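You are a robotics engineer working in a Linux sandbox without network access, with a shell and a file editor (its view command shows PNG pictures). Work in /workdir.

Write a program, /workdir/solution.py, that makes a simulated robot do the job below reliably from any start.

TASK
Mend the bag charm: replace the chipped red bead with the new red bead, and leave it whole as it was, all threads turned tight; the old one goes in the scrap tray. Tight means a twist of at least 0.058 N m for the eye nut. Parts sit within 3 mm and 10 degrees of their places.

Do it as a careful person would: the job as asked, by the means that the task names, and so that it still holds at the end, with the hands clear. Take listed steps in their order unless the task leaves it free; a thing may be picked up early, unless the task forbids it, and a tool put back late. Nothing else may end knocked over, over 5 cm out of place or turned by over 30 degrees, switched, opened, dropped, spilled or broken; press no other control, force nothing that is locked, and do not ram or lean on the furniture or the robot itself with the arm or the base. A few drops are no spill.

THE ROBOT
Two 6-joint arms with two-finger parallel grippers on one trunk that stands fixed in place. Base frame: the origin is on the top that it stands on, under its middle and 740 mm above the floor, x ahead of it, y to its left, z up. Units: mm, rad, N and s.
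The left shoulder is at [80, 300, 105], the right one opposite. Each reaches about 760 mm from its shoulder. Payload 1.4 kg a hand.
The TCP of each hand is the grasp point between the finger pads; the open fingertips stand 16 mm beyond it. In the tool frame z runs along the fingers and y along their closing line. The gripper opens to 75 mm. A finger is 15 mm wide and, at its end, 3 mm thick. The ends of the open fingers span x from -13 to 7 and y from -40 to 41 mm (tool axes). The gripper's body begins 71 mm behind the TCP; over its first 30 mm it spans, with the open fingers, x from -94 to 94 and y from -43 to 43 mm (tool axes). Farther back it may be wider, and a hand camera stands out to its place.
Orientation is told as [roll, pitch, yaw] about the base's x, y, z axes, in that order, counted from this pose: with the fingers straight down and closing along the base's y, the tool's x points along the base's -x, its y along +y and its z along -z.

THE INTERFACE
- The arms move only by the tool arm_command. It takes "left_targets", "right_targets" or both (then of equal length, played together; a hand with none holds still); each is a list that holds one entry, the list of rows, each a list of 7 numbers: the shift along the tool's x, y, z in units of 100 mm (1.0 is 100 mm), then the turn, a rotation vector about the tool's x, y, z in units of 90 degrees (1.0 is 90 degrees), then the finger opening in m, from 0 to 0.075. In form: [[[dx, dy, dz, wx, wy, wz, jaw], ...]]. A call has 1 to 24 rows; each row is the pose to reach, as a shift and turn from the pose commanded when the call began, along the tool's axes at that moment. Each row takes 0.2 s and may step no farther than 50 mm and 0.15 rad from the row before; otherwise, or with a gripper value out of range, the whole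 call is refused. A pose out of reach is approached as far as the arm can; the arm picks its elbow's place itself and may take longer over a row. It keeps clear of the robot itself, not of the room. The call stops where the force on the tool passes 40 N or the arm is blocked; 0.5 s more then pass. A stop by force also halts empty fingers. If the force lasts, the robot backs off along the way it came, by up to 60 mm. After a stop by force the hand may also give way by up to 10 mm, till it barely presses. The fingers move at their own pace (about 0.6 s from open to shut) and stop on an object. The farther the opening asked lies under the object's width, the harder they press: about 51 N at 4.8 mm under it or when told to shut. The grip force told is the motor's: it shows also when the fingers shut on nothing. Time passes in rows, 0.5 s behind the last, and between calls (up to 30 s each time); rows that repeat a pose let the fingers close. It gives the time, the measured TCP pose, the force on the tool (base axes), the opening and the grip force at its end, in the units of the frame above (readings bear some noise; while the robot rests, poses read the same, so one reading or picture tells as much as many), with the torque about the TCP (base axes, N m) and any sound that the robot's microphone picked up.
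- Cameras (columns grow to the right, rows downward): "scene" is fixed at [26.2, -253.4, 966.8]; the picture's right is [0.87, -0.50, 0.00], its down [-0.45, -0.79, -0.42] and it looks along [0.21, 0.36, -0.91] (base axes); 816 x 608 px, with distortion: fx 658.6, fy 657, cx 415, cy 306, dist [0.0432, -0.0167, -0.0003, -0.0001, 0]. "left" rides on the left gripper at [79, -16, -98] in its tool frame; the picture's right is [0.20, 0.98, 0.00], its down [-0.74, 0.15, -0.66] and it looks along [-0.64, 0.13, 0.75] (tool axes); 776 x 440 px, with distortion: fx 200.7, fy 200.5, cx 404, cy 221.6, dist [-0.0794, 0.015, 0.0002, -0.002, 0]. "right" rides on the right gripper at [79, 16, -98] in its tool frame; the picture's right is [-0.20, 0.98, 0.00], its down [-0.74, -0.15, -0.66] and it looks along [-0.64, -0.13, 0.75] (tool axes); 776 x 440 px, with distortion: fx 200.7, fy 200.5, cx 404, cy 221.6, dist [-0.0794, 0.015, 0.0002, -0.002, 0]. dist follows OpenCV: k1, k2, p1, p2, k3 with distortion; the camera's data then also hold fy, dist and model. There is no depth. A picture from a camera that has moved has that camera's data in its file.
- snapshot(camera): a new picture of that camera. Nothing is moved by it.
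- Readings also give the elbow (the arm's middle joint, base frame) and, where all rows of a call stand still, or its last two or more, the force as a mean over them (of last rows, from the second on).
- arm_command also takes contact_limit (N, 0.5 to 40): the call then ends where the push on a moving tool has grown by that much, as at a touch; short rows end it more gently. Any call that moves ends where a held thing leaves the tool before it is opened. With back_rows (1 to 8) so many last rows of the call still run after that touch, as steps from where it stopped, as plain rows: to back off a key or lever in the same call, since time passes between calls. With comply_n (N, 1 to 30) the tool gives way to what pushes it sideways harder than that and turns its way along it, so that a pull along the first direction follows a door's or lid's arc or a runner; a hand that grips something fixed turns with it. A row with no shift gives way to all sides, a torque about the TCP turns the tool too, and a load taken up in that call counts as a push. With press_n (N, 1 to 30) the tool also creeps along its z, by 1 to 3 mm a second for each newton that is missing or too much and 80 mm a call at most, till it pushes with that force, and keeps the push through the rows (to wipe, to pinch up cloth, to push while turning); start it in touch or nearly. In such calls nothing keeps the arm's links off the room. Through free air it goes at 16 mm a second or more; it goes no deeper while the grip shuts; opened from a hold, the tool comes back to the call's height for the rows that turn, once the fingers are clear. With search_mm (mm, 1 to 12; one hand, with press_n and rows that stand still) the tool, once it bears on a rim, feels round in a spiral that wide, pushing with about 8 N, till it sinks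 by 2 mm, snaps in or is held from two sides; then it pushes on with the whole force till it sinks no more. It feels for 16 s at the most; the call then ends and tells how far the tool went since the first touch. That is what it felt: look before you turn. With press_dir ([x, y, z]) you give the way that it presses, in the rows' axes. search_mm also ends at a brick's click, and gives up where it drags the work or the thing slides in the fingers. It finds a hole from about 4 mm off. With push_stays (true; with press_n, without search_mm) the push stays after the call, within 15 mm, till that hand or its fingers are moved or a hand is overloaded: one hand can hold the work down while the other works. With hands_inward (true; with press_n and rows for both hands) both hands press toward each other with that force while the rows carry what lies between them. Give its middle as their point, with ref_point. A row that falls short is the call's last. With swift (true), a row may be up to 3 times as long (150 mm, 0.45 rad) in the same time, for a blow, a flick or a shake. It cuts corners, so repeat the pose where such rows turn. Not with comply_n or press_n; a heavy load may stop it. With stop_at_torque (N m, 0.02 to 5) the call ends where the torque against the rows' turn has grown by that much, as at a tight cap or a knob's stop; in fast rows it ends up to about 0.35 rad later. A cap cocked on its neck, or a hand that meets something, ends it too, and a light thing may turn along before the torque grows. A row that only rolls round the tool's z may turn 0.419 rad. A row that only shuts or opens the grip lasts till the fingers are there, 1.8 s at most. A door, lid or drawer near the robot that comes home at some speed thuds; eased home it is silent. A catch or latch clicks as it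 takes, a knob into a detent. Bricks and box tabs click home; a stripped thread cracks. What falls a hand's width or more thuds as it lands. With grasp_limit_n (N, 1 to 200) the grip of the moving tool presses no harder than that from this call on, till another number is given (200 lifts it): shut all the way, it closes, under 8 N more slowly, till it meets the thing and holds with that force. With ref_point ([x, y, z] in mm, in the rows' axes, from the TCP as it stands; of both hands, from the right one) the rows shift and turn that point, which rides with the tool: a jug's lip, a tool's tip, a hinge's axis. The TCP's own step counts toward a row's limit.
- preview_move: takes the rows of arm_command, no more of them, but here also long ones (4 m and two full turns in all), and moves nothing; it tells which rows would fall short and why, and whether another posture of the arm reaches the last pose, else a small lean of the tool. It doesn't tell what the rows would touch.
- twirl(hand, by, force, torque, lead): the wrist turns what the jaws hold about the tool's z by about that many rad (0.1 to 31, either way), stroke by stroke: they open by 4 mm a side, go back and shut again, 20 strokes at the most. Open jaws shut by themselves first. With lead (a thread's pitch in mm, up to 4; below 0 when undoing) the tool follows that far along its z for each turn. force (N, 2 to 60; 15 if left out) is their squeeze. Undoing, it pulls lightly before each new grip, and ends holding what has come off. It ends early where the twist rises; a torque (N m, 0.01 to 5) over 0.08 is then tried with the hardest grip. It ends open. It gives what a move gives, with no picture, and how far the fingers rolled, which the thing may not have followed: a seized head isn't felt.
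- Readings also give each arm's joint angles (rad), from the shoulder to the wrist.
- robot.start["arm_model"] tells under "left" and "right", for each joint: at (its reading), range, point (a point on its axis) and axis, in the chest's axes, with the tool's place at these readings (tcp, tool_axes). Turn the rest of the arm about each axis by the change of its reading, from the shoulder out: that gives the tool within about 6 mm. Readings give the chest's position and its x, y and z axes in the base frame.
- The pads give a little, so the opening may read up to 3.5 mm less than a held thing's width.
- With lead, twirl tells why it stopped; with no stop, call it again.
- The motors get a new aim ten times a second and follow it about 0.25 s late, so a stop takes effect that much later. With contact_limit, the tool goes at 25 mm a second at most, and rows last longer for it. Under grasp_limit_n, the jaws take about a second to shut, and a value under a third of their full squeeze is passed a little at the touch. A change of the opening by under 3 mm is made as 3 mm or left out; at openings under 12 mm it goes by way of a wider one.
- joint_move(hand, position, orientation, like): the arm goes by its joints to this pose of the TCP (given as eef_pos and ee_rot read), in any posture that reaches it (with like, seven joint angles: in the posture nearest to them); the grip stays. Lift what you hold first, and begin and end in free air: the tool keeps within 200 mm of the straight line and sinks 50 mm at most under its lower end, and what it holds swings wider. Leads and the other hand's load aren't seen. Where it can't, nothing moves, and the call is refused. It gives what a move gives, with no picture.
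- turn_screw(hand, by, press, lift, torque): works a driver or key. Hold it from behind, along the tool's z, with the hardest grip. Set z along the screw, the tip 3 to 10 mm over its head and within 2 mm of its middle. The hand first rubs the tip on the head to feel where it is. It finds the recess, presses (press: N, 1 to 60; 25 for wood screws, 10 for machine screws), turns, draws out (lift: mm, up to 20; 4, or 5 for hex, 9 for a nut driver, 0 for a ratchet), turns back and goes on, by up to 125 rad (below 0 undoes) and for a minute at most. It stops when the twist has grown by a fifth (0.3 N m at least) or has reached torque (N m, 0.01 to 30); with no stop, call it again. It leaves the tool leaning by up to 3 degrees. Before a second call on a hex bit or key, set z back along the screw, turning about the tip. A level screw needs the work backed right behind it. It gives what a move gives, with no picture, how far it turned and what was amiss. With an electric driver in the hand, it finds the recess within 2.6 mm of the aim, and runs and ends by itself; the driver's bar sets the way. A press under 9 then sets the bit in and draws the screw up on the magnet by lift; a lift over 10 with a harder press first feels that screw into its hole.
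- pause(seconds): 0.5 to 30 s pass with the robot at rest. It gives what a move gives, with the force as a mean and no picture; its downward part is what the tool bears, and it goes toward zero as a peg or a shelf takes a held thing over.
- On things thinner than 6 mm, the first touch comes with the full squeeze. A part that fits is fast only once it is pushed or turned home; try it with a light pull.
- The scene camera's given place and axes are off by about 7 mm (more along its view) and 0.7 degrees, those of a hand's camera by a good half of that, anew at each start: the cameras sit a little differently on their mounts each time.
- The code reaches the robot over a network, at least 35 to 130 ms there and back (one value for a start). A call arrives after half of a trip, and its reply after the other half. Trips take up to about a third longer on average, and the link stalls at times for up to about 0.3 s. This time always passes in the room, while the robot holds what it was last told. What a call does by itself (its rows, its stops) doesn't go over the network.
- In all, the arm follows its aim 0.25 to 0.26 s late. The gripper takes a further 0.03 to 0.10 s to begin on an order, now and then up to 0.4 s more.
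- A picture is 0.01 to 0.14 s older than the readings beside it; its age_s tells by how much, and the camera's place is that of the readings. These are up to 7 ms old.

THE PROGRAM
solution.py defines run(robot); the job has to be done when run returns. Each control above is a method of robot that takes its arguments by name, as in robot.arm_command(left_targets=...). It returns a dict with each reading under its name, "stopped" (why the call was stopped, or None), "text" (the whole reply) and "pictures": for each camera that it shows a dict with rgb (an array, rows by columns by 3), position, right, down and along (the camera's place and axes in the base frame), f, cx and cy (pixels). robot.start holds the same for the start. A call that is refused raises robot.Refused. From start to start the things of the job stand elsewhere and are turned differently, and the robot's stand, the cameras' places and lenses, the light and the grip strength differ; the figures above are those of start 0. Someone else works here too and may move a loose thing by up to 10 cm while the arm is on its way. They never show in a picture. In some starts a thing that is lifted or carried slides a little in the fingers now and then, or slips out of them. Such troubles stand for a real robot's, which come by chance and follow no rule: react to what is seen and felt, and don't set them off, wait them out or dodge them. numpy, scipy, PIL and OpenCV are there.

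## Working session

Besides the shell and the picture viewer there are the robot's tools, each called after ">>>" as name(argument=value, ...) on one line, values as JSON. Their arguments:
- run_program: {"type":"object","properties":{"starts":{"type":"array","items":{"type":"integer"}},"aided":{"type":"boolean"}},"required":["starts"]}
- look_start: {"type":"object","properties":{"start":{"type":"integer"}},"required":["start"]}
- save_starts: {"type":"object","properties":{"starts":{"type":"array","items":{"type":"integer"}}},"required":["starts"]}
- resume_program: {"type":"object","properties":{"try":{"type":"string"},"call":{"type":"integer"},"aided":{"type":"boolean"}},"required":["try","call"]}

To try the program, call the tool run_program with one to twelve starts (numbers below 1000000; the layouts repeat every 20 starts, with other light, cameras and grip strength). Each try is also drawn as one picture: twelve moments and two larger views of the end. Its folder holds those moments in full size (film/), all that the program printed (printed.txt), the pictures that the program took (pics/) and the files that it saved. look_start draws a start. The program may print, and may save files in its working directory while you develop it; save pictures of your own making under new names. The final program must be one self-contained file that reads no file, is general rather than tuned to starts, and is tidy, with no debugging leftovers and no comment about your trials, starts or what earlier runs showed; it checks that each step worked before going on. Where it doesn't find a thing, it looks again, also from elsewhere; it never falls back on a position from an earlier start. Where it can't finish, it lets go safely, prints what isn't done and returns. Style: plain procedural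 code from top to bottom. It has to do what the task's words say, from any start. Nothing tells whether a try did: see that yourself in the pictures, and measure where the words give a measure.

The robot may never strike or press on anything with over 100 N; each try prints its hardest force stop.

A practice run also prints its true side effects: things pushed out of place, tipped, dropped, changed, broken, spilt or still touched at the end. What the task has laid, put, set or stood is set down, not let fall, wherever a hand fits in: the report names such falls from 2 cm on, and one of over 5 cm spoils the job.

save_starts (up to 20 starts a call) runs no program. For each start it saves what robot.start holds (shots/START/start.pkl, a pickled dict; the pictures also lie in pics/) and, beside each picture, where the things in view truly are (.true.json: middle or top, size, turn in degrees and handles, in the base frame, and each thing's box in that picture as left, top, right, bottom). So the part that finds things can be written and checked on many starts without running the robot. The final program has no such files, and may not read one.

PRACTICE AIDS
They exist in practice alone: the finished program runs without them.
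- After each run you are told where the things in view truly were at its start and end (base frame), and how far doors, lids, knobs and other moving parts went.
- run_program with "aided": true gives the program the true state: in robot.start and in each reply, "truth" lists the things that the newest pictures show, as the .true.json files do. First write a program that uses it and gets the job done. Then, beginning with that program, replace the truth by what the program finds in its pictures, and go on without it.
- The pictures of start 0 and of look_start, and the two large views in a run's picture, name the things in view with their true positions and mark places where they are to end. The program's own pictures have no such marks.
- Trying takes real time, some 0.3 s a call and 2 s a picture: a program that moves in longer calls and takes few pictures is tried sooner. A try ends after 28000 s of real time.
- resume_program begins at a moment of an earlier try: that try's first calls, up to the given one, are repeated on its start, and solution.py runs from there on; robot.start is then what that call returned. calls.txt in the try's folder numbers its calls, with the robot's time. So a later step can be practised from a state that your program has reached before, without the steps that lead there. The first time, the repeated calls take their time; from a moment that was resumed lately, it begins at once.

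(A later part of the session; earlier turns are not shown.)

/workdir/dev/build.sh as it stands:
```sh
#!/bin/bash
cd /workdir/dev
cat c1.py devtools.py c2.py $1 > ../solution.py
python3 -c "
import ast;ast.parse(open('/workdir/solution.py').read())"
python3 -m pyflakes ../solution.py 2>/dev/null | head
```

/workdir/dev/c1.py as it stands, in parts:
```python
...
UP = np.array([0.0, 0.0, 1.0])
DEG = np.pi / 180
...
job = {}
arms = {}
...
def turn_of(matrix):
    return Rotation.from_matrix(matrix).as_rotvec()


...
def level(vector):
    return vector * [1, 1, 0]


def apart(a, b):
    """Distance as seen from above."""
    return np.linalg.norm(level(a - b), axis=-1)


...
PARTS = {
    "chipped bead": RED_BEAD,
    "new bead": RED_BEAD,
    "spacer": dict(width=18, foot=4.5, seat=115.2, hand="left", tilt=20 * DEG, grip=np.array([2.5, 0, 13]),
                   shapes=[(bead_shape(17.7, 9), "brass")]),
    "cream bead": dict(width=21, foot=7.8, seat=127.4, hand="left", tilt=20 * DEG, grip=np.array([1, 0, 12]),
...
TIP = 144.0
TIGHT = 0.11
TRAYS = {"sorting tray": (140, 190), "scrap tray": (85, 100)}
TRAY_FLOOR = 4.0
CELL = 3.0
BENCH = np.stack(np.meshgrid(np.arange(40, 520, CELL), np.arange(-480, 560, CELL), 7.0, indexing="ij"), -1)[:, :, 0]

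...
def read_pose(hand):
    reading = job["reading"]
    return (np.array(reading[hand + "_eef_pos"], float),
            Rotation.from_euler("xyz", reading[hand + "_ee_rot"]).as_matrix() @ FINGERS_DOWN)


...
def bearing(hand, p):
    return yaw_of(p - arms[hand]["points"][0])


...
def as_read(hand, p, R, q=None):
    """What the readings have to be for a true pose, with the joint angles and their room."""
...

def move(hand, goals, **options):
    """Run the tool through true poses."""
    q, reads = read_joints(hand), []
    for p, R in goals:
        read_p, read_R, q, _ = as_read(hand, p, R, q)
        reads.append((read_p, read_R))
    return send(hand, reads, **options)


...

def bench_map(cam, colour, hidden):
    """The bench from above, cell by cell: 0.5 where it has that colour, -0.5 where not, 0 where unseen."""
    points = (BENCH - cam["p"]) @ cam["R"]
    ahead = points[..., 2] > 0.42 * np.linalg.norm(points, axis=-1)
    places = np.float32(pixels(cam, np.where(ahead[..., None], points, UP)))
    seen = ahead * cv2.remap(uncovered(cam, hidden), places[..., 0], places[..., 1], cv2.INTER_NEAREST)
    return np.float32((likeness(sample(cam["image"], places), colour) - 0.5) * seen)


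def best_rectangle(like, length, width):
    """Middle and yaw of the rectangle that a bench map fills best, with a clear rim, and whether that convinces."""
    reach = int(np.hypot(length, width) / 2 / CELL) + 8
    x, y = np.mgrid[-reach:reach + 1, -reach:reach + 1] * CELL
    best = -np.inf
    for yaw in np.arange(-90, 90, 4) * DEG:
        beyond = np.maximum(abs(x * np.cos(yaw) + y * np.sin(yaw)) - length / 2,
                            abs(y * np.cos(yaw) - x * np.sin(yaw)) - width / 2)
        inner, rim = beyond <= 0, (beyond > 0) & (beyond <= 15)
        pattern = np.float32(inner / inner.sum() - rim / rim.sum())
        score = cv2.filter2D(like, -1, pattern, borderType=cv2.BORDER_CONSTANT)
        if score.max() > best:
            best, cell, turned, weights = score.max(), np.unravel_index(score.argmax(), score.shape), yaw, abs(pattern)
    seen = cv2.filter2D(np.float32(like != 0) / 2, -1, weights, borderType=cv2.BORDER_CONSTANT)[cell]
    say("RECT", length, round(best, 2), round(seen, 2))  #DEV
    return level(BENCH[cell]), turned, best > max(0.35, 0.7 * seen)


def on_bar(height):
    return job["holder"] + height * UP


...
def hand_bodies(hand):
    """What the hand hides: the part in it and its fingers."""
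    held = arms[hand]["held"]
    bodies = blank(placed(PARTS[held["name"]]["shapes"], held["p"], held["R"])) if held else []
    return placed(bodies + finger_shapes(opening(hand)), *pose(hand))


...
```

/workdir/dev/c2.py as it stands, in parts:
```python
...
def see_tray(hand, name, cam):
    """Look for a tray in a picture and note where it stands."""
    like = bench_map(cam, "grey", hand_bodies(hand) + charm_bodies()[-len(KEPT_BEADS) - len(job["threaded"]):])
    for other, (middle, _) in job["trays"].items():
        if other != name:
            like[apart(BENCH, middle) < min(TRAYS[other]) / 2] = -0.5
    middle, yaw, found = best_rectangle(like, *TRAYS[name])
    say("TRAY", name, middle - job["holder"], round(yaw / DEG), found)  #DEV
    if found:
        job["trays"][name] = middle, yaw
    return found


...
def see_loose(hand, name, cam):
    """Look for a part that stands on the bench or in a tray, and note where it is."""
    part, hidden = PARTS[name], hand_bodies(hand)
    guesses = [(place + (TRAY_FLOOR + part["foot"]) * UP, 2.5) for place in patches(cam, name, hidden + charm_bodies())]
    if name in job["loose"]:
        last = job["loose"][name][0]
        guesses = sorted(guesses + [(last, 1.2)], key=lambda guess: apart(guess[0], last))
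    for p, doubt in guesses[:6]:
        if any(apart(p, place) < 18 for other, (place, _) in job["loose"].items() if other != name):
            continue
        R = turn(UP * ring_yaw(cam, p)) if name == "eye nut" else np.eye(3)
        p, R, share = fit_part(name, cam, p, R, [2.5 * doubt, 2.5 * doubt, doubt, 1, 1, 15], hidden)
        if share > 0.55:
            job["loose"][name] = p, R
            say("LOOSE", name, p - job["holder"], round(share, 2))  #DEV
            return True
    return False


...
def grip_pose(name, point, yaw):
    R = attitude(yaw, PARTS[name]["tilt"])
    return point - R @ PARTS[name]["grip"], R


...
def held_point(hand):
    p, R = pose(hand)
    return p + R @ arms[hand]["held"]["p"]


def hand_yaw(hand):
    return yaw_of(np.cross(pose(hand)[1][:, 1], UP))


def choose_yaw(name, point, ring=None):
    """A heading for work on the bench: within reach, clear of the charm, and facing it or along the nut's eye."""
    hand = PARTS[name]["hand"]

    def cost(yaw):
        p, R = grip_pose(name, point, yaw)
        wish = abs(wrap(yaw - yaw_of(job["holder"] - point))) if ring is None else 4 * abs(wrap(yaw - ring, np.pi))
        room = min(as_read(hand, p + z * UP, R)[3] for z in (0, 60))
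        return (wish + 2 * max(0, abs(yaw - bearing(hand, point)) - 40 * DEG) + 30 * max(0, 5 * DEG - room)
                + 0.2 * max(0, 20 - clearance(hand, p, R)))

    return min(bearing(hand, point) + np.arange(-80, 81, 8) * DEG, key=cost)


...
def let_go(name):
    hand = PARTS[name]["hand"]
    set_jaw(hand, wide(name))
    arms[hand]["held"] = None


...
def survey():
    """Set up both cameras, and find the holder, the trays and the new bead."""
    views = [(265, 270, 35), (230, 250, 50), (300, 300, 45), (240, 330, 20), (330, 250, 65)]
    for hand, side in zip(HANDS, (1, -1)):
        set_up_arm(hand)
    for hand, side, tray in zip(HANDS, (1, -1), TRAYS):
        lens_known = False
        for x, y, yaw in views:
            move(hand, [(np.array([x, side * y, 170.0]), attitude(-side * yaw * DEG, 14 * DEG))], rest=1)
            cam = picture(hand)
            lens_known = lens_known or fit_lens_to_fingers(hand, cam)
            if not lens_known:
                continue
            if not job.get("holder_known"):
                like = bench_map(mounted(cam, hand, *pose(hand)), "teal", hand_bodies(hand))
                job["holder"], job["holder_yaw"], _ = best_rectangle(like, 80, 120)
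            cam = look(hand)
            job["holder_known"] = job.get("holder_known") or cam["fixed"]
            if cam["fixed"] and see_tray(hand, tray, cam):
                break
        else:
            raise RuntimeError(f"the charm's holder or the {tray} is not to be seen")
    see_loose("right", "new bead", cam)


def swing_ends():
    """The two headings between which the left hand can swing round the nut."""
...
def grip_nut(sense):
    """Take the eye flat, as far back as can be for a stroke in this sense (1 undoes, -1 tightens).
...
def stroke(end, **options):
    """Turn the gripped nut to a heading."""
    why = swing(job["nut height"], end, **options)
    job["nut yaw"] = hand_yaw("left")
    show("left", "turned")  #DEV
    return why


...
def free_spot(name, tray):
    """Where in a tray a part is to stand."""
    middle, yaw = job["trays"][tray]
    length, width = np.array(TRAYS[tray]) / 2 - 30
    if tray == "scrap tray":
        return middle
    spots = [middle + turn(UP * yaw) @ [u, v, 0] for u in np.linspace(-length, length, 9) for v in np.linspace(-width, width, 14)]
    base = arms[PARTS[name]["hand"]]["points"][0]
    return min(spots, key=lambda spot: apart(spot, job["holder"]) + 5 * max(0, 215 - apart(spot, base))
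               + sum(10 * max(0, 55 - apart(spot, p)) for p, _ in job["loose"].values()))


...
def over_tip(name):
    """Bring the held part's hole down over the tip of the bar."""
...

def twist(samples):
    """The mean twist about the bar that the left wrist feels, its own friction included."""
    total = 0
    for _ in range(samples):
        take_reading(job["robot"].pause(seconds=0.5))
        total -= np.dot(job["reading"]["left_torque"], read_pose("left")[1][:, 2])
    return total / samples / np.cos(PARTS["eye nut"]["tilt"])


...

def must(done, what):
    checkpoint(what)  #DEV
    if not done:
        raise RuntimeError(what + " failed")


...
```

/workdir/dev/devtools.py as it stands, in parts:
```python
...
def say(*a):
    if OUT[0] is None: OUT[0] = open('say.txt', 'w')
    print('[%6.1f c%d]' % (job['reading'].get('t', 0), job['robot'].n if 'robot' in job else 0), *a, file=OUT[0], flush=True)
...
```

View /tmp/a.png

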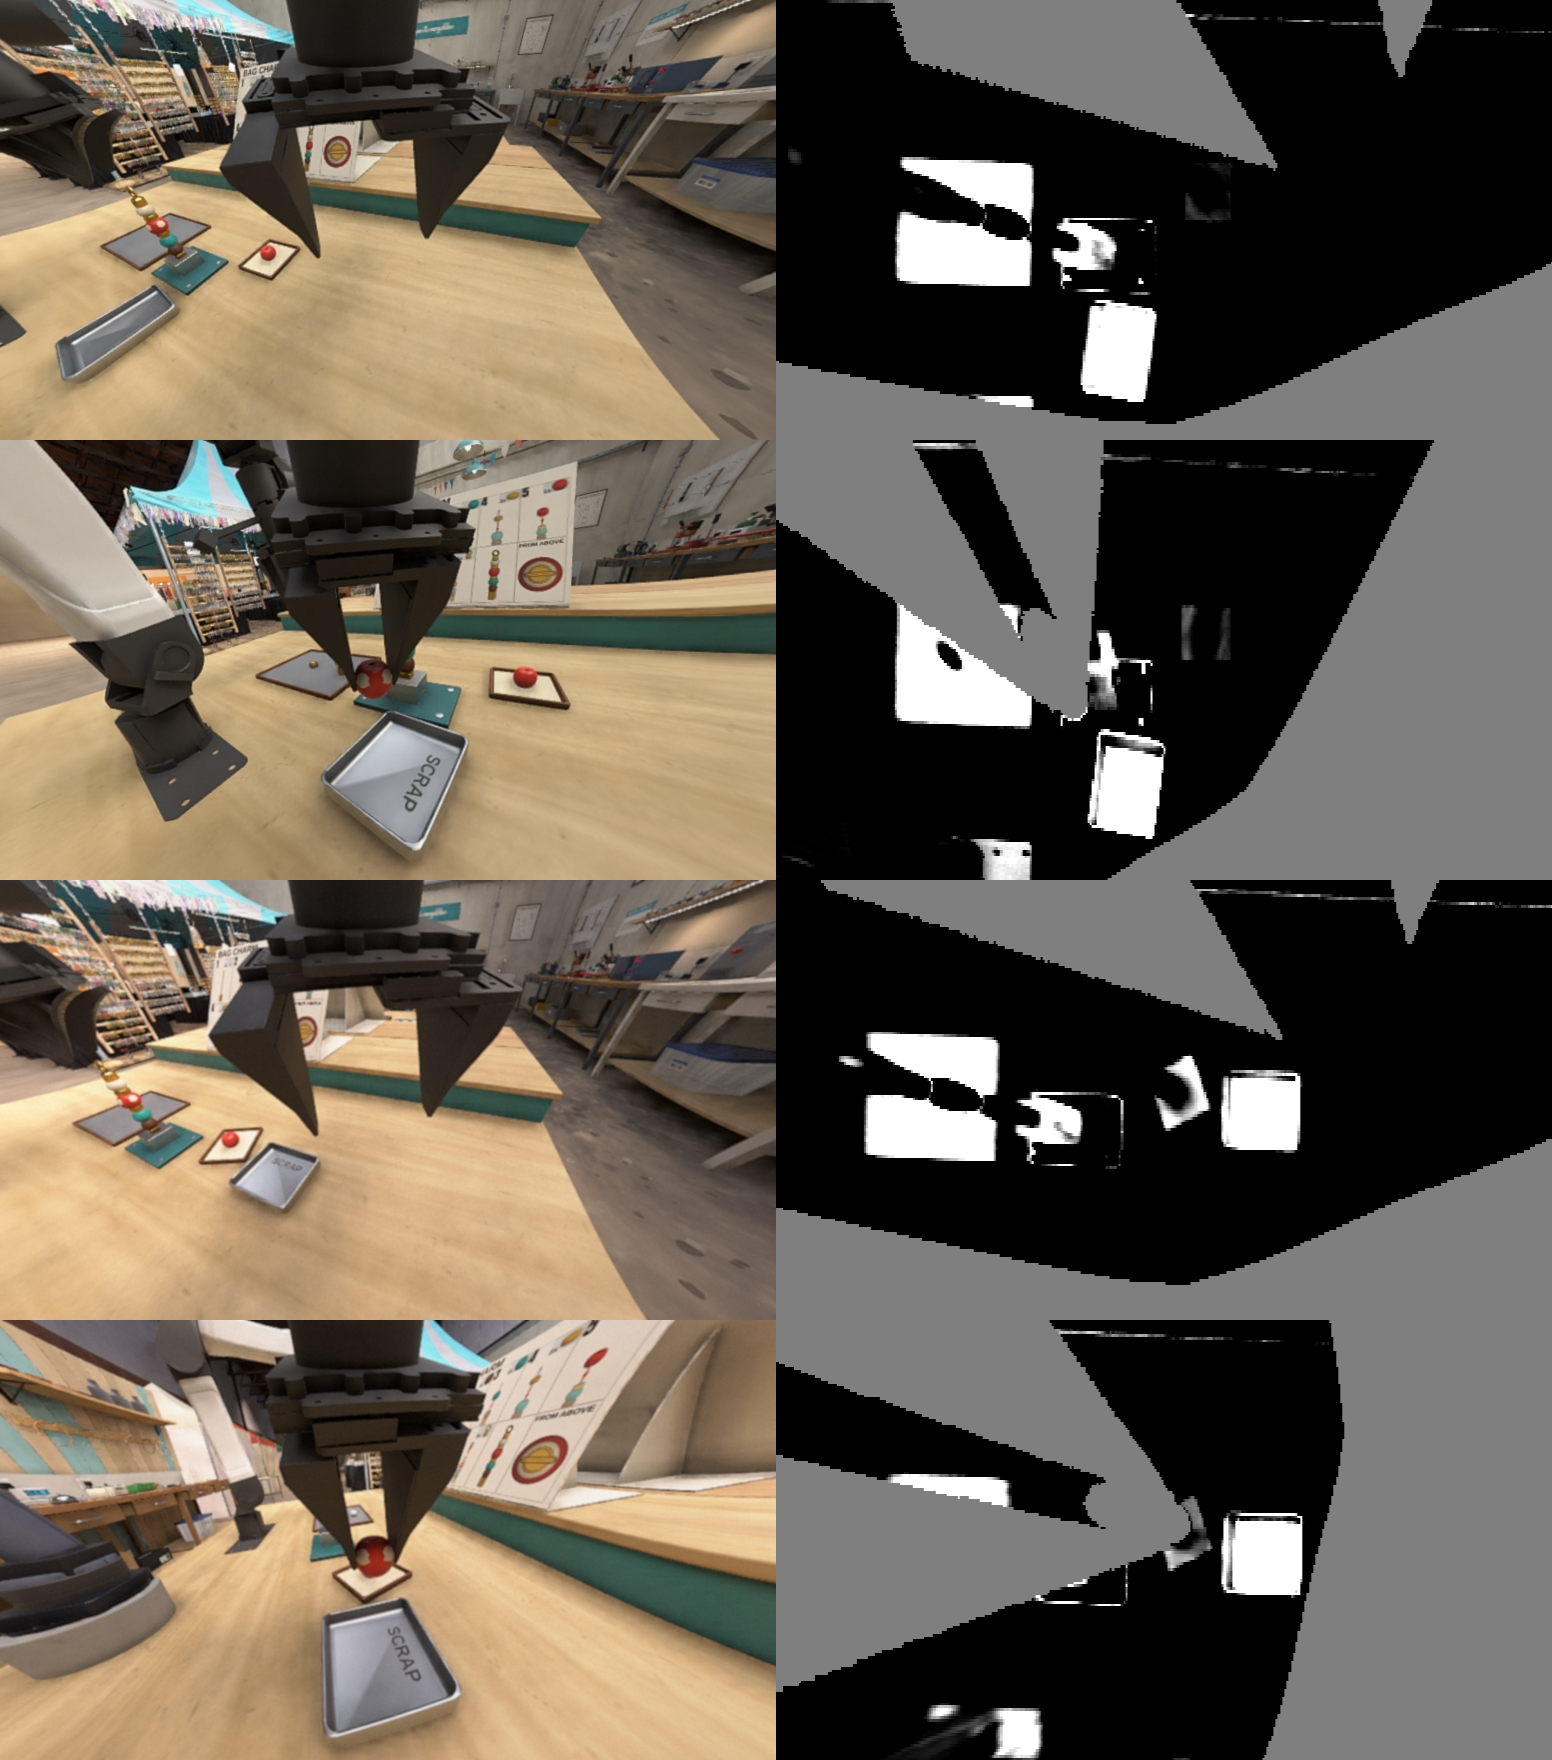

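```bash
cd /workdir/dev; python3 - <<'E'
import re
a=open('c1.py').read(); b=open('c2.py').read()
a=a.replace('''TIGHT = 0.11
TRAYS = {"sorting tray": (140, 190), "scrap tray": (85, 100)}''','''TIGHT = 0.10
TRAYS = {"sorting tray": (140, 190, 4), "scrap tray": (90, 106, 9)}''')
a=a.replace('np.arange(-480, 560, CELL), 7.0, indexing','np.arange(-480, 560, CELL), 0.0, indexing')
a=a.replace('def bench_map(cam, colour, hidden):','def bench_map(cam, colour, height, hidden):')
a=a.replace('points = (BENCH - cam["p"]) @ cam["R"]\n    ahead','points = (BENCH + height * UP - cam["p"]) @ cam["R"]\n    ahead')
a=a.replace('return level(BENCH[cell]), turned','return BENCH[cell], turned')
a=a.replace('''def move(hand, goals, **options):''','''def in_reach(hand, goals):
    """Whether the robot says that it can run through these true poses."""
    p0, R0 = read_pose(hand)
    reads = [as_read(hand, p, R)[:2] for p, R in goals]
    rows = [[*(R0.T @ (p - p0) / 100), *(turn_of(R0.T @ R) / (np.pi / 2)), arms[hand]["jaw"] / 1000] for p, R in reads]
    return "fall short" not in job["robot"].preview_move(**{hand + "_targets": [np.array(rows).tolist()]})["text"]


def move(hand, goals, **options):''')
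b=b.replace('''    like = bench_map(cam, "grey", hand_bodies''','''    length, width, height = TRAYS[name]
    like = bench_map(cam, "grey", height, hand_bodies''')
b=b.replace('min(TRAYS[other]) / 2','TRAYS[other][0] / 2').replace('best_rectangle(like, *TRAYS[name])','best_rectangle(like, length, width)')
b=b.replace('"teal", hand_bodies(hand))','"teal", 7, hand_bodies(hand))').replace('np.array(TRAYS[tray]) / 2 - 30','np.array(TRAYS[tray][:2]) / 2 - 30')
b=b.replace('''    return min(bearing(hand, point) + np.arange(-80, 81, 8) * DEG, key=cost)
''','''    yaws = sorted(bearing(hand, point) + np.arange(-80, 81, 8) * DEG, key=cost)
    return next((yaw for yaw in yaws if in_reach(hand, [grip_pose(name, point + z * UP, yaw) for z in (70, -8)])), yaws[0])
''')
i=b.index('def twist(samples)'); j=b.index('def must(')
b=b[:i]+'''def twist():
    """The twist about the bar that the left wrist feels, its own friction included."""
    return -np.dot(job["reading"]["left_torque"], read_pose("left")[1][:, 2]) / np.cos(PARTS["eye nut"]["tilt"])


def screw_on():
    """Set the held nut on the thread and turn it tight."""
    if not over_tip("eye nut"):
        return False
    job["nut height"] = held_point("left")[2]
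    end, friction = swing_ends()[0], []
    for _ in range(30):
        before = hand_yaw("left")
        stopped = stroke(end, stop_at_torque=TIGHT)
        if stopped and before - hand_yaw("left") < 15 * DEG and friction:
            stroke(hand_yaw("left") - 8 * DEG)
            print(f"The eye nut took a twist of {twist() - np.median(friction):.2f} N m.")
            let_go("eye nut")
            move("left", [grip_pose("eye nut", on_bar(186), hand_yaw("left"))], pace=12)
            job["threaded"].append("eye nut")
            return True
        if not stopped:
            friction.append(twist())
        if not stopped or hand_yaw("left") - end < 20 * DEG:
            let_go("eye nut")
            end = grip_nut(-1)
    raise RuntimeError("the eye nut does not come tight")


'''+b[j:]
b=b.replace('''        if share > 0.55:
            job["loose"][name] = p, R''','''        if share > (0.4 if name == "chipped bead" else 0.55):
            job["loose"][name] = p, R''')
b=b.replace('''        guesses = sorted(guesses + [(last, 1.2)], key=lambda guess: apart(guess[0], last))
''','''        guesses = sorted(guesses + [(last, 1.2)], key=lambda guess: apart(guess[0], last))
        guesses = [guess for guess in guesses if apart(guess[0], last) < 125]
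''')
open('c1.py','w').write(a); open('c2.py','w').write(b)
E
./build.sh; df -h /workdir | tail -1; du -sh /workdir/runs
```

```text
/dev/vda        252G  2.9G   79G   4% /
1.4G	/workdir/runs
```

>>> run_program(starts=[21,22,23,24,26,28,30,31,32,33,34,35])

```text
start 21: the program ran to its end; ended at 557 s after 405 calls; force stops 0; side effects: none; picture: runs/022_start21/film.png
truly, at the start (base frame, mm): wooden bead middle [255.0, 50.0, 50.0], turned -90.0 degrees; turquoise bead middle [255.0, 50.0, 69.0], turned -90.0 degrees; brass spacer bead middle [255.0, 50.0, 83.0], turned -90.0 degrees; red bead middle [304.0, -63.0, 16.0], turned -71.0 degrees; brass spacer bead middle [255.0, 50.0, 115.0], turned -90.0 degrees; cream bead middle [255.0, 50.0, 128.0], turned -90.0 degrees; eye nut middle [255.0, 50.0, 152.0], turned -90.0 degrees; chipped red bead middle [255.0, 50.0, 99.0], turned -90.0 degrees; charm scrap top [280.0, -210.0, 4.0], turned -90.0 degrees; bead sorting tray middle [285.0, 245.0, 5.0], turned -90.0 degrees; scrap tray middle [280.0, -210.0, 9.0], turned -90.0 degrees; new bead tray middle [304.0, -63.0, 5.0], turned -71.0 degrees; charm bar middle [255.0, 50.0, 80.0], turned -90.0 degrees; leaflet middle [618.0, 51.0, 203.0], turned -90.0 degrees
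truly, at the end (base frame, mm): wooden bead middle [255.0, 50.0, 50.0], turned -83.0 degrees; turquoise bead middle [255.0, 50.0, 69.0], turned -83.0 degrees; brass spacer bead middle [255.0, 50.0, 83.0], turned -83.0 degrees; red bead middle [255.0, 50.0, 99.0], turned -103.0 degrees; brass spacer bead middle [255.0, 50.0, 115.0], turned -82.0 degrees; cream bead middle [255.0, 50.0, 128.0], turned -83.0 degrees; eye nut middle [255.0, 50.0, 152.0], turned -89.0 degrees; chipped red bead middle [284.0, -204.0, 16.0], turned -73.0 degrees; charm scrap top [280.0, -210.0, 4.0], turned -90.0 degrees; bead sorting tray middle [285.0, 245.0, 5.0], turned -90.0 degrees; scrap tray middle [280.0, -210.0, 9.0], turned -90.0 degrees; charm bar middle [255.0, 50.0, 80.0], turned -92.0 degrees; new bead tray middle [304.0, -63.0, 5.0], turned -71.0 degrees; leaflet middle [618.0, 51.0, 203.0], turned -90.0 degrees
The eye nut took a twist of 0.14 N m.
The charm is mended.

start 22: the program ran to its end; ended at 560 s after 393 calls; force stops 0; side effects: none; picture: runs/022_start22/film.png
truly, at the start (base frame, mm): wooden bead middle [255.0, 50.0, 50.0], turned -90.0 degrees; turquoise bead middle [255.0, 50.0, 69.0], turned -90.0 degrees; brass spacer bead middle [255.0, 50.0, 83.0], turned -90.0 degrees; brass spacer bead middle [255.0, 50.0, 115.0], turned -90.0 degrees; cream bead middle [255.0, 50.0, 128.0], turned -90.0 degrees; eye nut middle [255.0, 50.0, 152.0], turned -90.0 degrees; chipped red bead middle [255.0, 50.0, 99.0], turned -90.0 degrees; charm scrap top [280.0, -210.0, 4.0], turned -90.0 degrees; bead sorting tray middle [285.0, 245.0, 5.0], turned -90.0 degrees; scrap tray middle [280.0, -210.0, 9.0], turned -90.0 degrees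; new bead tray middle [276.0, -85.0, 5.0], turned -112.0 degrees; charm bar middle [255.0, 50.0, 80.0], turned -90.0 degrees; leaflet middle [627.0, 50.0, 203.0], turned -90.0 degrees
truly, at the end (base frame, mm): wooden bead middle [256.0, 50.0, 50.0], turned -93.0 degrees; turquoise bead middle [256.0, 50.0, 69.0], turned -93.0 degrees; brass spacer bead middle [256.0, 50.0, 83.0], turned -94.0 degrees; red bead middle [256.0, 50.0, 99.0], turned -150.0 degrees; brass spacer bead middle [256.0, 50.0, 115.0], turned -90.0 degrees; cream bead middle [256.0, 50.0, 128.0], turned -115.0 degrees; eye nut middle [255.0, 50.0, 152.0], turned -79.0 degrees; chipped red bead middle [284.0, -202.0, 16.0], turned -81.0 degrees; charm scrap top [280.0, -210.0, 4.0], turned -90.0 degrees; bead sorting tray middle [287.0, 246.0, 5.0], turned -90.0 degrees; scrap tray middle [280.0, -210.0, 9.0], turned -90.0 degrees; charm bar middle [255.0, 50.0, 80.0], turned -91.0 degrees; new bead tray middle [276.0, -85.0, 5.0], turned -112.0 degrees; leaflet middle [627.0, 50.0, 203.0], turned -90.0 degrees
The eye nut took a twist of 0.11 N m.
The charm is mended.

start 23: the program ran to its end; ended at 541 s after 413 calls; force stops 0; side effects: none; picture: runs/022_start23/film.png
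truly, at the start (base frame, mm): wooden bead middle [255.0, 100.0, 50.0], turned -90.0 degrees; turquoise bead middle [255.0, 100.0, 69.0], turned -90.0 degrees; brass spacer bead middle [255.0, 100.0, 83.0], turned -90.0 degrees; red bead middle [273.0, -17.0, 16.0], turned -89.0 degrees; brass spacer bead middle [255.0, 100.0, 115.0], turned -90.0 degrees; cream bead middle [255.0, 100.0, 128.0], turned -90.0 degrees; eye nut middle [255.0, 100.0, 152.0], turned -90.0 degrees; chipped red bead middle [255.0, 100.0, 99.0], turned -90.0 degrees; charm scrap top [280.0, -160.0, 4.0], turned -90.0 degrees; bead sorting tray middle [285.0, 295.0, 5.0], turned -90.0 degrees; scrap tray middle [280.0, -160.0, 9.0], turned -90.0 degrees; charm bar middle [255.0, 100.0, 80.0], turned -90.0 degrees; leaflet middle [627.0, 100.0, 203.0], turned -90.0 degrees; new bead tray middle [273.0, -17.0, 5.0], turned -89.0 degrees
truly, at the end (base frame, mm): wooden bead middle [255.0, 100.0, 50.0], turned -86.0 degrees; turquoise bead middle [255.0, 100.0, 69.0], turned -86.0 degrees; brass spacer bead middle [255.0, 100.0, 83.0], turned -86.0 degrees; red bead middle [255.0, 100.0, 99.0], turned -123.0 degrees; brass spacer bead middle [256.0, 100.0, 115.0], turned -80.0 degrees; cream bead middle [255.0, 100.0, 128.0], turned -89.0 degrees; eye nut middle [255.0, 100.0, 152.0], turned -83.0 degrees; chipped red bead middle [283.0, -152.0, 16.0], turned -70.0 degrees; charm scrap top [280.0, -160.0, 4.0], turned -90.0 degrees; bead sorting tray middle [286.0, 296.0, 5.0], turned -90.0 degrees; scrap tray middle [280.0, -160.0, 9.0], turned -90.0 degrees; charm bar middle [255.0, 100.0, 80.0], turned -91.0 degrees; leaflet middle [627.0, 100.0, 203.0], turned -90.0 degrees; new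 bead tray middle [272.0, -17.0, 5.0], turned -89.0 degrees
The eye nut took a twist of 0.11 N m.
The charm is mended.

start 24: the program ran to its end; ended at 550 s after 401 calls; force stops 0; side effects: none; picture: runs/022_start24/film.png
truly, at the start (base frame, mm): wooden bead middle [255.0, 50.0, 50.0], turned -90.0 degrees; turquoise bead middle [255.0, 50.0, 69.0], turned -90.0 degrees; brass spacer bead middle [255.0, 50.0, 83.0], turned -90.0 degrees; red bead middle [292.0, -76.0, 16.0], turned -83.0 degrees; brass spacer bead middle [255.0, 50.0, 115.0], turned -90.0 degrees; cream bead middle [255.0, 50.0, 128.0], turned -90.0 degrees; eye nut middle [255.0, 50.0, 152.0], turned -90.0 degrees; chipped red bead middle [255.0, 50.0, 99.0], turned -90.0 degrees; charm scrap top [280.0, -210.0, 4.0], turned -90.0 degrees; bead sorting tray middle [285.0, 245.0, 5.0], turned -90.0 degrees; scrap tray middle [280.0, -210.0, 9.0], turned -90.0 degrees; new bead tray middle [292.0, -76.0, 5.0], turned -83.0 degrees; leaflet middle [616.0, 120.0, 203.0], turned -90.0 degrees; charm bar middle [255.0, 50.0, 80.0], turned -90.0 degrees
truly, at the end (base frame, mm): wooden bead middle [255.0, 49.0, 50.0], turned -94.0 degrees; turquoise bead middle [255.0, 49.0, 69.0], turned -94.0 degrees; brass spacer bead middle [255.0, 50.0, 83.0], turned -94.0 degrees; red bead middle [255.0, 50.0, 99.0], turned -118.0 degrees; brass spacer bead middle [255.0, 50.0, 115.0], turned -94.0 degrees; cream bead middle [255.0, 50.0, 128.0], turned -109.0 degrees; eye nut middle [255.0, 50.0, 152.0], turned -76.0 degrees; chipped red bead middle [284.0, -203.0, 16.0], turned -79.0 degrees; charm scrap top [280.0, -210.0, 4.0], turned -90.0 degrees; bead sorting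 tray middle [287.0, 246.0, 5.0], turned -90.0 degrees; scrap tray middle [280.0, -210.0, 9.0], turned -90.0 degrees; charm bar middle [255.0, 50.0, 80.0], turned -92.0 degrees; new bead tray middle [291.0, -76.0, 5.0], turned -83.0 degrees; leaflet middle [616.0, 120.0, 203.0], turned -90.0 degrees
The eye nut took a twist of 0.17 N m.
The charm is mended.

start 26: the program ran to its end; ended at 546 s after 398 calls; force stops 0; side effects: none; picture: runs/022_start26/film.png
truly, at the start (base frame, mm): wooden bead middle [205.0, 50.0, 50.0], turned -90.0 degrees; turquoise bead middle [205.0, 50.0, 69.0], turned -90.0 degrees; brass spacer bead middle [205.0, 50.0, 83.0], turned -90.0 degrees; red bead middle [177.0, -81.0, 16.0], turned -123.0 degrees; brass spacer bead middle [205.0, 50.0, 115.0], turned -90.0 degrees; cream bead middle [205.0, 50.0, 128.0], turned -90.0 degrees; eye nut middle [205.0, 50.0, 152.0], turned -90.0 degrees; chipped red bead middle [205.0, 50.0, 99.0], turned -90.0 degrees; charm scrap top [230.0, -210.0, 4.0], turned -90.0 degrees; bead sorting tray middle [235.0, 245.0, 5.0], turned -90.0 degrees; scrap tray middle [230.0, -210.0, 9.0], turned -90.0 degrees; leaflet middle [577.0, 50.0, 203.0], turned -90.0 degrees; charm bar middle [205.0, 50.0, 80.0], turned -90.0 degrees; new bead tray middle [177.0, -81.0, 5.0], turned -123.0 degrees
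truly, at the end (base frame, mm): wooden bead middle [205.0, 50.0, 50.0], turned -89.0 degrees; turquoise bead middle [205.0, 50.0, 69.0], turned -89.0 degrees; brass spacer bead middle [205.0, 50.0, 83.0], turned -89.0 degrees; red bead middle [205.0, 50.0, 99.0], turned -140.0 degrees; brass spacer bead middle [205.0, 50.0, 115.0], turned -91.0 degrees; cream bead middle [205.0, 50.0, 128.0], turned -94.0 degrees; eye nut middle [205.0, 50.0, 152.0], turned -96.0 degrees; chipped red bead middle [232.0, -206.0, 16.0], turned -89.0 degrees; charm scrap top [230.0, -210.0, 4.0], turned -90.0 degrees; bead sorting tray middle [235.0, 245.0, 5.0], turned -90.0 degrees; scrap tray middle [230.0, -210.0, 9.0], turned -90.0 degrees; new bead tray middle [177.0, -81.0, 5.0], turned -123.0 degrees; charm bar middle [205.0, 50.0, 80.0], turned -92.0 degrees; leaflet middle [577.0, 50.0, 203.0], turned -90.0 degrees
The eye nut took a twist of 0.15 N m.
The charm is mended.

start 28: the program ran to its end; ended at 539 s after 399 calls; force stops 0; side effects: none; picture: runs/022_start28/film.png
truly, at the start (base frame, mm): wooden bead middle [255.0, 100.0, 50.0], turned -90.0 degrees; turquoise bead middle [255.0, 100.0, 69.0], turned -90.0 degrees; brass spacer bead middle [255.0, 100.0, 83.0], turned -90.0 degrees; red bead middle [211.0, -25.0, 16.0], turned -107.0 degrees; brass spacer bead middle [255.0, 100.0, 115.0], turned -90.0 degrees; cream bead middle [255.0, 100.0, 128.0], turned -90.0 degrees; eye nut middle [255.0, 100.0, 152.0], turned -90.0 degrees; chipped red bead middle [255.0, 100.0, 99.0], turned -90.0 degrees; charm scrap top [280.0, -160.0, 4.0], turned -90.0 degrees; bead sorting tray middle [285.0, 295.0, 5.0], turned -90.0 degrees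; scrap tray middle [280.0, -160.0, 9.0], turned -90.0 degrees; charm bar middle [255.0, 100.0, 80.0], turned -90.0 degrees; leaflet middle [621.0, 76.0, 203.0], turned -89.0 degrees; new bead tray middle [211.0, -25.0, 5.0], turned -107.0 degrees
truly, at the end (base frame, mm): wooden bead middle [255.0, 100.0, 50.0], turned -90.0 degrees; turquoise bead middle [255.0, 100.0, 69.0], turned -90.0 degrees; brass spacer bead middle [255.0, 100.0, 83.0], turned -91.0 degrees; red bead middle [255.0, 100.0, 99.0], turned -130.0 degrees; brass spacer bead middle [255.0, 100.0, 115.0], turned -89.0 degrees; cream bead middle [255.0, 100.0, 128.0], turned -93.0 degrees; eye nut middle [255.0, 100.0, 152.0], turned -82.0 degrees; chipped red bead middle [286.0, -153.0, 16.0], turned -74.0 degrees; charm scrap top [280.0, -160.0, 4.0], turned -90.0 degrees; bead sorting tray middle [285.0, 295.0, 5.0], turned -90.0 degrees; scrap tray middle [280.0, -160.0, 9.0], turned -90.0 degrees; charm bar middle [255.0, 100.0, 80.0], turned -92.0 degrees; new bead tray middle [211.0, -25.0, 5.0], turned -107.0 degrees; leaflet middle [621.0, 76.0, 203.0], turned -89.0 degrees
The eye nut took a twist of 0.20 N m.
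The charm is mended.

start 30: the program ran to its end; ended at 519 s after 376 calls; force stops 0; side effects: none; picture: runs/022_start30/film.png
truly, at the start (base frame, mm): wooden bead middle [255.0, 150.0, 50.0], turned -90.0 degrees; turquoise bead middle [255.0, 150.0, 69.0], turned -90.0 degrees; brass spacer bead middle [255.0, 150.0, 83.0], turned -90.0 degrees; red bead middle [208.0, 19.0, 16.0], turned -115.0 degrees; brass spacer bead middle [255.0, 150.0, 115.0], turned -90.0 degrees; cream bead middle [255.0, 150.0, 128.0], turned -90.0 degrees; eye nut middle [255.0, 150.0, 152.0], turned -90.0 degrees; chipped red bead middle [255.0, 150.0, 99.0], turned -90.0 degrees; charm scrap top [280.0, -110.0, 4.0], turned -90.0 degrees; bead sorting tray middle [285.0, 345.0, 5.0], turned -90.0 degrees; charm bar middle [255.0, 150.0, 80.0], turned -90.0 degrees; scrap tray middle [280.0, -110.0, 9.0], turned -90.0 degrees; leaflet middle [627.0, 150.0, 203.0], turned -90.0 degrees; new bead tray middle [208.0, 19.0, 5.0], turned -115.0 degrees
truly, at the end (base frame, mm): wooden bead middle [256.0, 150.0, 50.0], turned -94.0 degrees; turquoise bead middle [256.0, 150.0, 69.0], turned -94.0 degrees; brass spacer bead middle [256.0, 150.0, 83.0], turned -94.0 degrees; red bead middle [256.0, 150.0, 99.0], turned -125.0 degrees; brass spacer bead middle [256.0, 150.0, 115.0], turned -97.0 degrees; cream bead middle [255.0, 150.0, 128.0], turned -101.0 degrees; eye nut middle [255.0, 150.0, 152.0], turned -71.0 degrees; chipped red bead middle [285.0, -104.0, 16.0], turned -72.0 degrees; charm scrap top [280.0, -110.0, 4.0], turned -90.0 degrees; bead sorting tray middle [286.0, 347.0, 5.0], turned -90.0 degrees; charm bar middle [255.0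, 150.0, 80.0], turned -92.0 degrees; scrap tray middle [280.0, -110.0, 9.0], turned -90.0 degrees; new bead tray middle [209.0, 19.0, 5.0], turned -115.0 degrees; leaflet middle [627.0, 150.0, 203.0], turned -90.0 degrees
The eye nut took a twist of 0.13 N m.
The charm is mended.

start 31: the program ran to its end; ended at 559 s after 419 calls; force stops 0; side effects: none; picture: runs/022_start31/film.png
truly, at the start (base frame, mm): wooden bead middle [255.0, 50.0, 50.0], turned -90.0 degrees; turquoise bead middle [255.0, 50.0, 69.0], turned -90.0 degrees; brass spacer bead middle [255.0, 50.0, 83.0], turned -90.0 degrees; red bead middle [215.0, -86.0, 16.0], turned -86.0 degrees; brass spacer bead middle [255.0, 50.0, 115.0], turned -90.0 degrees; cream bead middle [255.0, 50.0, 128.0], turned -90.0 degrees; eye nut middle [255.0, 50.0, 152.0], turned -90.0 degrees; chipped red bead middle [255.0, 50.0, 99.0], turned -90.0 degrees; charm scrap top [280.0, -210.0, 4.0], turned -90.0 degrees; bead sorting tray middle [285.0, 245.0, 5.0], turned -90.0 degrees; scrap tray middle [280.0, -210.0, 9.0], turned -90.0 degrees; charm bar middle [255.0, 50.0, 80.0], turned -90.0 degrees; new bead tray middle [215.0, -86.0, 5.0], turned -86.0 degrees; leaflet middle [623.0, 69.0, 203.0], turned -90.0 degrees
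truly, at the end (base frame, mm): wooden bead middle [255.0, 51.0, 50.0], turned -92.0 degrees; turquoise bead middle [255.0, 50.0, 69.0], turned -92.0 degrees; brass spacer bead middle [255.0, 50.0, 83.0], turned -92.0 degrees; red bead middle [255.0, 50.0, 99.0], turned -106.0 degrees; brass spacer bead middle [255.0, 51.0, 115.0], turned -89.0 degrees; cream bead middle [256.0, 51.0, 128.0], turned -91.0 degrees; eye nut middle [255.0, 50.0, 152.0], turned -58.0 degrees; chipped red bead middle [285.0, -203.0, 16.0], turned -80.0 degrees; charm scrap top [280.0, -210.0, 4.0], turned -90.0 degrees; bead sorting tray middle [287.0, 245.0, 5.0], turned -90.0 degrees; scrap tray middle [280.0, -210.0, 9.0], turned -90.0 degrees; new bead tray middle [215.0, -86.0, 5.0], turned -86.0 degrees; charm bar middle [255.0, 50.0, 80.0], turned -92.0 degrees
The eye nut took a twist of 0.13 N m.
The charm is mended.

start 32: the program ran to its end; ended at 563 s after 398 calls; force stops 0; side effects: none; picture: runs/022_start32/film.png
truly, at the start (base frame, mm): wooden bead middle [255.0, 50.0, 50.0], turned -90.0 degrees; turquoise bead middle [255.0, 50.0, 69.0], turned -90.0 degrees; brass spacer bead middle [255.0, 50.0, 83.0], turned -90.0 degrees; red bead middle [329.0, -69.0, 16.0], turned -86.0 degrees; brass spacer bead middle [255.0, 50.0, 115.0], turned -90.0 degrees; cream bead middle [255.0, 50.0, 128.0], turned -90.0 degrees; eye nut middle [255.0, 50.0, 152.0], turned -90.0 degrees; chipped red bead middle [255.0, 50.0, 99.0], turned -90.0 degrees; charm scrap top [280.0, -210.0, 4.0], turned -90.0 degrees; bead sorting tray middle [285.0, 245.0, 5.0], turned -90.0 degrees; scrap tray middle [280.0, -210.0, 9.0], turned -90.0 degrees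; new bead tray middle [329.0, -69.0, 5.0], turned -86.0 degrees; charm bar middle [255.0, 50.0, 80.0], turned -90.0 degrees; leaflet middle [627.0, 50.0, 203.0], turned -90.0 degrees
truly, at the end (base frame, mm): wooden bead middle [255.0, 50.0, 50.0], turned -87.0 degrees; turquoise bead middle [255.0, 50.0, 69.0], turned -87.0 degrees; brass spacer bead middle [255.0, 50.0, 83.0], turned -87.0 degrees; red bead middle [255.0, 50.0, 99.0], turned -112.0 degrees; brass spacer bead middle [255.0, 50.0, 115.0], turned -83.0 degrees; cream bead middle [255.0, 50.0, 128.0], turned -84.0 degrees; eye nut middle [255.0, 50.0, 152.0], turned -87.0 degrees; chipped red bead middle [286.0, -204.0, 16.0], turned -78.0 degrees; charm scrap top [280.0, -210.0, 4.0], turned -90.0 degrees; bead sorting tray middle [285.0, 245.0, 5.0], turned -90.0 degrees; scrap tray middle [280.0, -210.0, 9.0], turned -90.0 degrees; charm bar middle [255.0, 50.0, 80.0], turned -91.0 degrees; new bead tray middle [329.0, -69.0, 5.0], turned -86.0 degrees; leaflet middle [627.0, 50.0, 203.0], turned -90.0 degrees
The eye nut took a twist of 0.13 N m.
The charm is mended.

start 33: the program ran to its end; ended at 573 s after 421 calls; force stops 0; side effects: none; picture: runs/022_start33/film.png
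truly, at the start (base frame, mm): wooden bead middle [255.0, 0.0, 50.0], turned -90.0 degrees; turquoise bead middle [255.0, 0.0, 69.0], turned -90.0 degrees; brass spacer bead middle [255.0, 0.0, 83.0], turned -90.0 degrees; red bead middle [308.0, -134.0, 16.0], turned -71.0 degrees; brass spacer bead middle [255.0, 0.0, 115.0], turned -90.0 degrees; cream bead middle [255.0, 0.0, 128.0], turned -90.0 degrees; eye nut middle [255.0, 0.0, 152.0], turned -90.0 degrees; chipped red bead middle [255.0, 0.0, 99.0], turned -90.0 degrees; charm scrap top [280.0, -260.0, 4.0], turned -90.0 degrees; scrap tray middle [280.0, -260.0, 9.0], turned -90.0 degrees; bead sorting tray middle [285.0, 195.0, 5.0], turned -90.0 degrees; new bead tray middle [308.0, -134.0, 5.0], turned -71.0 degrees; charm bar middle [255.0, 0.0, 80.0], turned -90.0 degrees; leaflet middle [627.0, 0.0, 203.0], turned -90.0 degrees
truly, at the end (base frame, mm): wooden bead middle [255.0, 0.0, 50.0], turned -100.0 degrees; turquoise bead middle [255.0, 0.0, 69.0], turned -100.0 degrees; brass spacer bead middle [255.0, 0.0, 83.0], turned -100.0 degrees; red bead middle [255.0, 0.0, 99.0], turned -104.0 degrees; brass spacer bead middle [255.0, 0.0, 115.0], turned -96.0 degrees; cream bead middle [255.0, 0.0, 128.0], turned -94.0 degrees; eye nut middle [255.0, 0.0, 152.0], turned -85.0 degrees; chipped red bead middle [286.0, -257.0, 16.0], turned -97.0 degrees; charm scrap top [280.0, -260.0, 4.0], turned -90.0 degrees; scrap tray middle [280.0, -260.0, 9.0], turned -90.0 degrees; bead sorting tray middle [286.0, 195.0, 5.0], turned -90.0 degrees; new bead tray middle [308.0, -134.0, 5.0], turned -71.0 degrees; charm bar middle [255.0, 0.0, 80.0], turned -92.0 degrees
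The eye nut took a twist of 0.20 N m.
The charm is mended.

start 34: the program ran to its end; ended at 551 s after 404 calls; force stops 0; side effects: none; picture: runs/022_start34/film.png
truly, at the start (base frame, mm): wooden bead middle [205.0, 100.0, 50.0], turned -90.0 degrees; turquoise bead middle [205.0, 100.0, 69.0], turned -90.0 degrees; brass spacer bead middle [205.0, 100.0, 83.0], turned -90.0 degrees; red bead middle [208.0, -42.0, 16.0], turned -106.0 degrees; brass spacer bead middle [205.0, 100.0, 115.0], turned -90.0 degrees; cream bead middle [205.0, 100.0, 128.0], turned -90.0 degrees; eye nut middle [205.0, 100.0, 152.0], turned -90.0 degrees; chipped red bead middle [205.0, 100.0, 99.0], turned -90.0 degrees; bead sorting tray middle [235.0, 295.0, 5.0], turned -90.0 degrees; scrap tray middle [230.0, -160.0, 9.0], turned -90.0 degrees; leaflet middle [570.0, 117.0, 203.0], turned -89.0 degrees; charm bar middle [205.0, 100.0, 80.0], turned -90.0 degrees; new bead tray middle [208.0, -42.0, 5.0], turned -106.0 degrees
truly, at the end (base frame, mm): wooden bead middle [205.0, 100.0, 50.0], turned -92.0 degrees; turquoise bead middle [205.0, 100.0, 69.0], turned -92.0 degrees; brass spacer bead middle [205.0, 100.0, 83.0], turned -92.0 degrees; red bead middle [205.0, 100.0, 99.0], turned -134.0 degrees; brass spacer bead middle [205.0, 100.0, 115.0], turned -86.0 degrees; cream bead middle [205.0, 100.0, 128.0], turned -81.0 degrees; eye nut middle [205.0, 100.0, 152.0], turned -94.0 degrees; chipped red bead middle [233.0, -154.0, 16.0], turned -77.0 degrees; charm scrap top [230.0, -160.0, 4.0], turned -90.0 degrees; bead sorting tray middle [235.0, 295.0, 5.0], turned -90.0 degrees; scrap tray middle [230.0, -160.0, 9.0], turned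 -90.0 degrees; charm bar middle [205.0, 100.0, 80.0], turned -92.0 degrees; leaflet middle [570.0, 117.0, 203.0], turned -89.0 degrees; new bead tray middle [208.0, -42.0, 5.0], turned -106.0 degrees
The eye nut took a twist of 0.21 N m.
The charm is mended.

start 35: the program ran to its end; ended at 545 s after 401 calls; force stops 0; side effects: none; picture: runs/022_start35/film.png
truly, at the start (base frame, mm): wooden bead middle [255.0, 100.0, 50.0], turned -90.0 degrees; turquoise bead middle [255.0, 100.0, 69.0], turned -90.0 degrees; brass spacer bead middle [255.0, 100.0, 83.0], turned -90.0 degrees; red bead middle [335.0, -26.0, 16.0], turned -106.0 degrees; brass spacer bead middle [255.0, 100.0, 115.0], turned -90.0 degrees; cream bead middle [255.0, 100.0, 128.0], turned -90.0 degrees; eye nut middle [255.0, 100.0, 152.0], turned -90.0 degrees; chipped red bead middle [255.0, 100.0, 99.0], turned -90.0 degrees; charm scrap top [280.0, -160.0, 4.0], turned -90.0 degrees; bead sorting tray middle [285.0, 295.0, 5.0], turned -90.0 degrees; scrap tray middle [280.0, -160.0, 9.0], turned -90.0 degrees; charm bar middle [255.0, 100.0, 80.0], turned -90.0 degrees; leaflet middle [616.0, 91.0, 203.0], turned -90.0 degrees; new bead tray middle [335.0, -26.0, 5.0], turned -106.0 degrees
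truly, at the end (base frame, mm): wooden bead middle [255.0, 100.0, 50.0], turned -91.0 degrees; turquoise bead middle [255.0, 100.0, 69.0], turned -91.0 degrees; brass spacer bead middle [255.0, 100.0, 83.0], turned -91.0 degrees; red bead middle [255.0, 100.0, 99.0], turned -138.0 degrees; brass spacer bead middle [255.0, 100.0, 115.0], turned -91.0 degrees; cream bead middle [255.0, 100.0, 128.0], turned -94.0 degrees; eye nut middle [255.0, 100.0, 152.0], turned -70.0 degrees; chipped red bead middle [283.0, -154.0, 16.0], turned -69.0 degrees; charm scrap top [280.0, -160.0, 4.0], turned -90.0 degrees; bead sorting tray middle [285.0, 295.0, 5.0], turned -90.0 degrees; scrap tray middle [280.0, -160.0, 9.0], turned -90.0 degrees; charm bar middle [255.0, 100.0, 80.0], turned -92.0 degrees; new bead tray middle [335.0, -26.0, 5.0], turned -106.0 degrees; leaflet middle [616.0, 91.0, 203.0], turned -90.0 degrees
The eye nut took a twist of 0.17 N m.
The charm is mended.
```

```bash
cd /workdir/runs; cp /workdir/dev/c1.py /workdir/dev/c1_022.py; cp /workdir/dev/c2.py /workdir/dev/c2_022.py; for d in 022_start*; do echo "== $d: $(grep -c 'ON TIP' $d/say.txt) on-tip, $(grep -c 'NOT SEEN' $d/say.txt) not seen, $(grep -c LOOSE $d/say.txt) loose, $(grep -c 'shut eye' $d/say.txt) nutgrips, $(grep -c TRAVEL $d/say.txt) travel, $(grep TEXT $d/say.txt | grep -vc 'torque grew') texts; threaded: $(grep THREADED $d/say.txt | awk '{for(i=1;i<=NF;i++) if($i=="THREADED") printf "%.2f ", $(i+1)}')"; grep TEXT $d/say.txt | grep -v 'torque grew' | cut -c1-200; done; cat > /tmp/held.py <<'E'
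import re,glob,numpy as np
for d in sorted(glob.glob('/workdir/runs/022_start*')):
    last=None; out=[]
    for l in open(d+'/say.txt'):
        if 'shut' in l: last=None
        m=re.search(r'c(\d+)\] HELD (\D+) \[(.*?)\] \[(.*?)\] ([\d.]+) ([\d.]+)',l)
        if m:
            p=np.array(m[3].split(),float); t=np.array(m[4].split(),float)
            if last is not None and (np.linalg.norm(p-last[0])>1.6 or abs(float(m[6])-last[1])>.8) or float(m[5])<.5: out.append('c%s %s %s->%s sh%s w%s'%(m[1],m[2],None if last is None else last[0],p,m[5],m[6]))
            last=p,float(m[6])
    print(d[-2:],len(out),*out[:4],sep='\n   ')
E
python3 /tmp/held.py
```

```text
== 022_start21: 0 on-tip, 0 not seen, 13 loose, 26 nutgrips, 0 travel, 0 texts; threaded: 0.88 0.62 0.82 
== 022_start22: 0 on-tip, 0 not seen, 13 loose, 26 nutgrips, 0 travel, 0 texts; threaded: 0.93 0.80 0.90 
== 022_start23: 0 on-tip, 0 not seen, 13 loose, 26 nutgrips, 0 travel, 0 texts; threaded: 0.96 0.90 0.91 
== 022_start24: 0 on-tip, 0 not seen, 15 loose, 26 nutgrips, 0 travel, 0 texts; threaded: 0.97 0.70 0.90 
== 022_start26: 0 on-tip, 0 not seen, 13 loose, 26 nutgrips, 0 travel, 0 texts; threaded: 0.97 0.62 0.82 
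== 022_start28: 0 on-tip, 0 not seen, 13 loose, 26 nutgrips, 0 travel, 0 texts; threaded: 0.96 0.80 0.82 
== 022_start30: 0 on-tip, 1 not seen, 12 loose, 26 nutgrips, 0 travel, 0 texts; threaded: 0.98 0.68 0.88 
== 022_start31: 1 on-tip, 0 not seen, 13 loose, 26 nutgrips, 0 travel, 0 texts; threaded: 0.96 0.70 0.84 
== 022_start32: 0 on-tip, 0 not seen, 13 loose, 26 nutgrips, 0 travel, 0 texts; threaded: 0.85 0.71 0.87 
== 022_start33: 0 on-tip, 0 not seen, 13 loose, 26 nutgrips, 0 travel, 0 texts; threaded: 0.92 0.84 0.87 
== 022_start34: 0 on-tip, 0 not seen, 13 loose, 26 nutgrips, 0 travel, 0 texts; threaded: 0.97 0.93 0.93 
== 022_start35: 0 on-tip, 0 not seen, 13 loose, 26 nutgrips, 0 travel, 0 texts; threaded: 0.97 0.88 0.85 
21
   1
   c235 chipped bead [ 1.73  0.08 11.59]->[ 1.73  0.08 11.59] sh0.46 w25.4
22
   0
23
   1
   c236 chipped bead [ 1.48 -0.09  8.22]->[ 1.48 -0.09  8.22] sh0.42 w25.5
24
   0
26
   1
   c227 chipped bead [ 0.4  -0.11 11.08]->[ 0.4  -0.11 11.08] sh0.36 w24.4
28
   1
   c237 chipped bead [ 2.68 -0.07 10.22]->[ 2.68 -0.07 10.22] sh0.46 w25.2
30
   0
31
   1
   c273 new bead [ 1.04  0.22 11.55]->[-0.24 -0.14 13.38] sh0.77 w23.8
32
   1
   c236 chipped bead [ 1.18 -0.14  9.76]->[ 1.18 -0.14  9.76] sh0.41 w25.4
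33
   2
   c127 eye nut [ 0.84 -0.11 10.86]->[ 2.67 -0.06 12.86] sh0.69 w2.6
   c230 chipped bead [ 0.47  0.07 10.67]->[ 0.47  0.07 10.67] sh0.44 w24.6
34
   0
35
   1
   c217 chipped bead [-0.27  0.11  9.71]->[-0.27  0.11  9.71] sh0.41 w23.8
```

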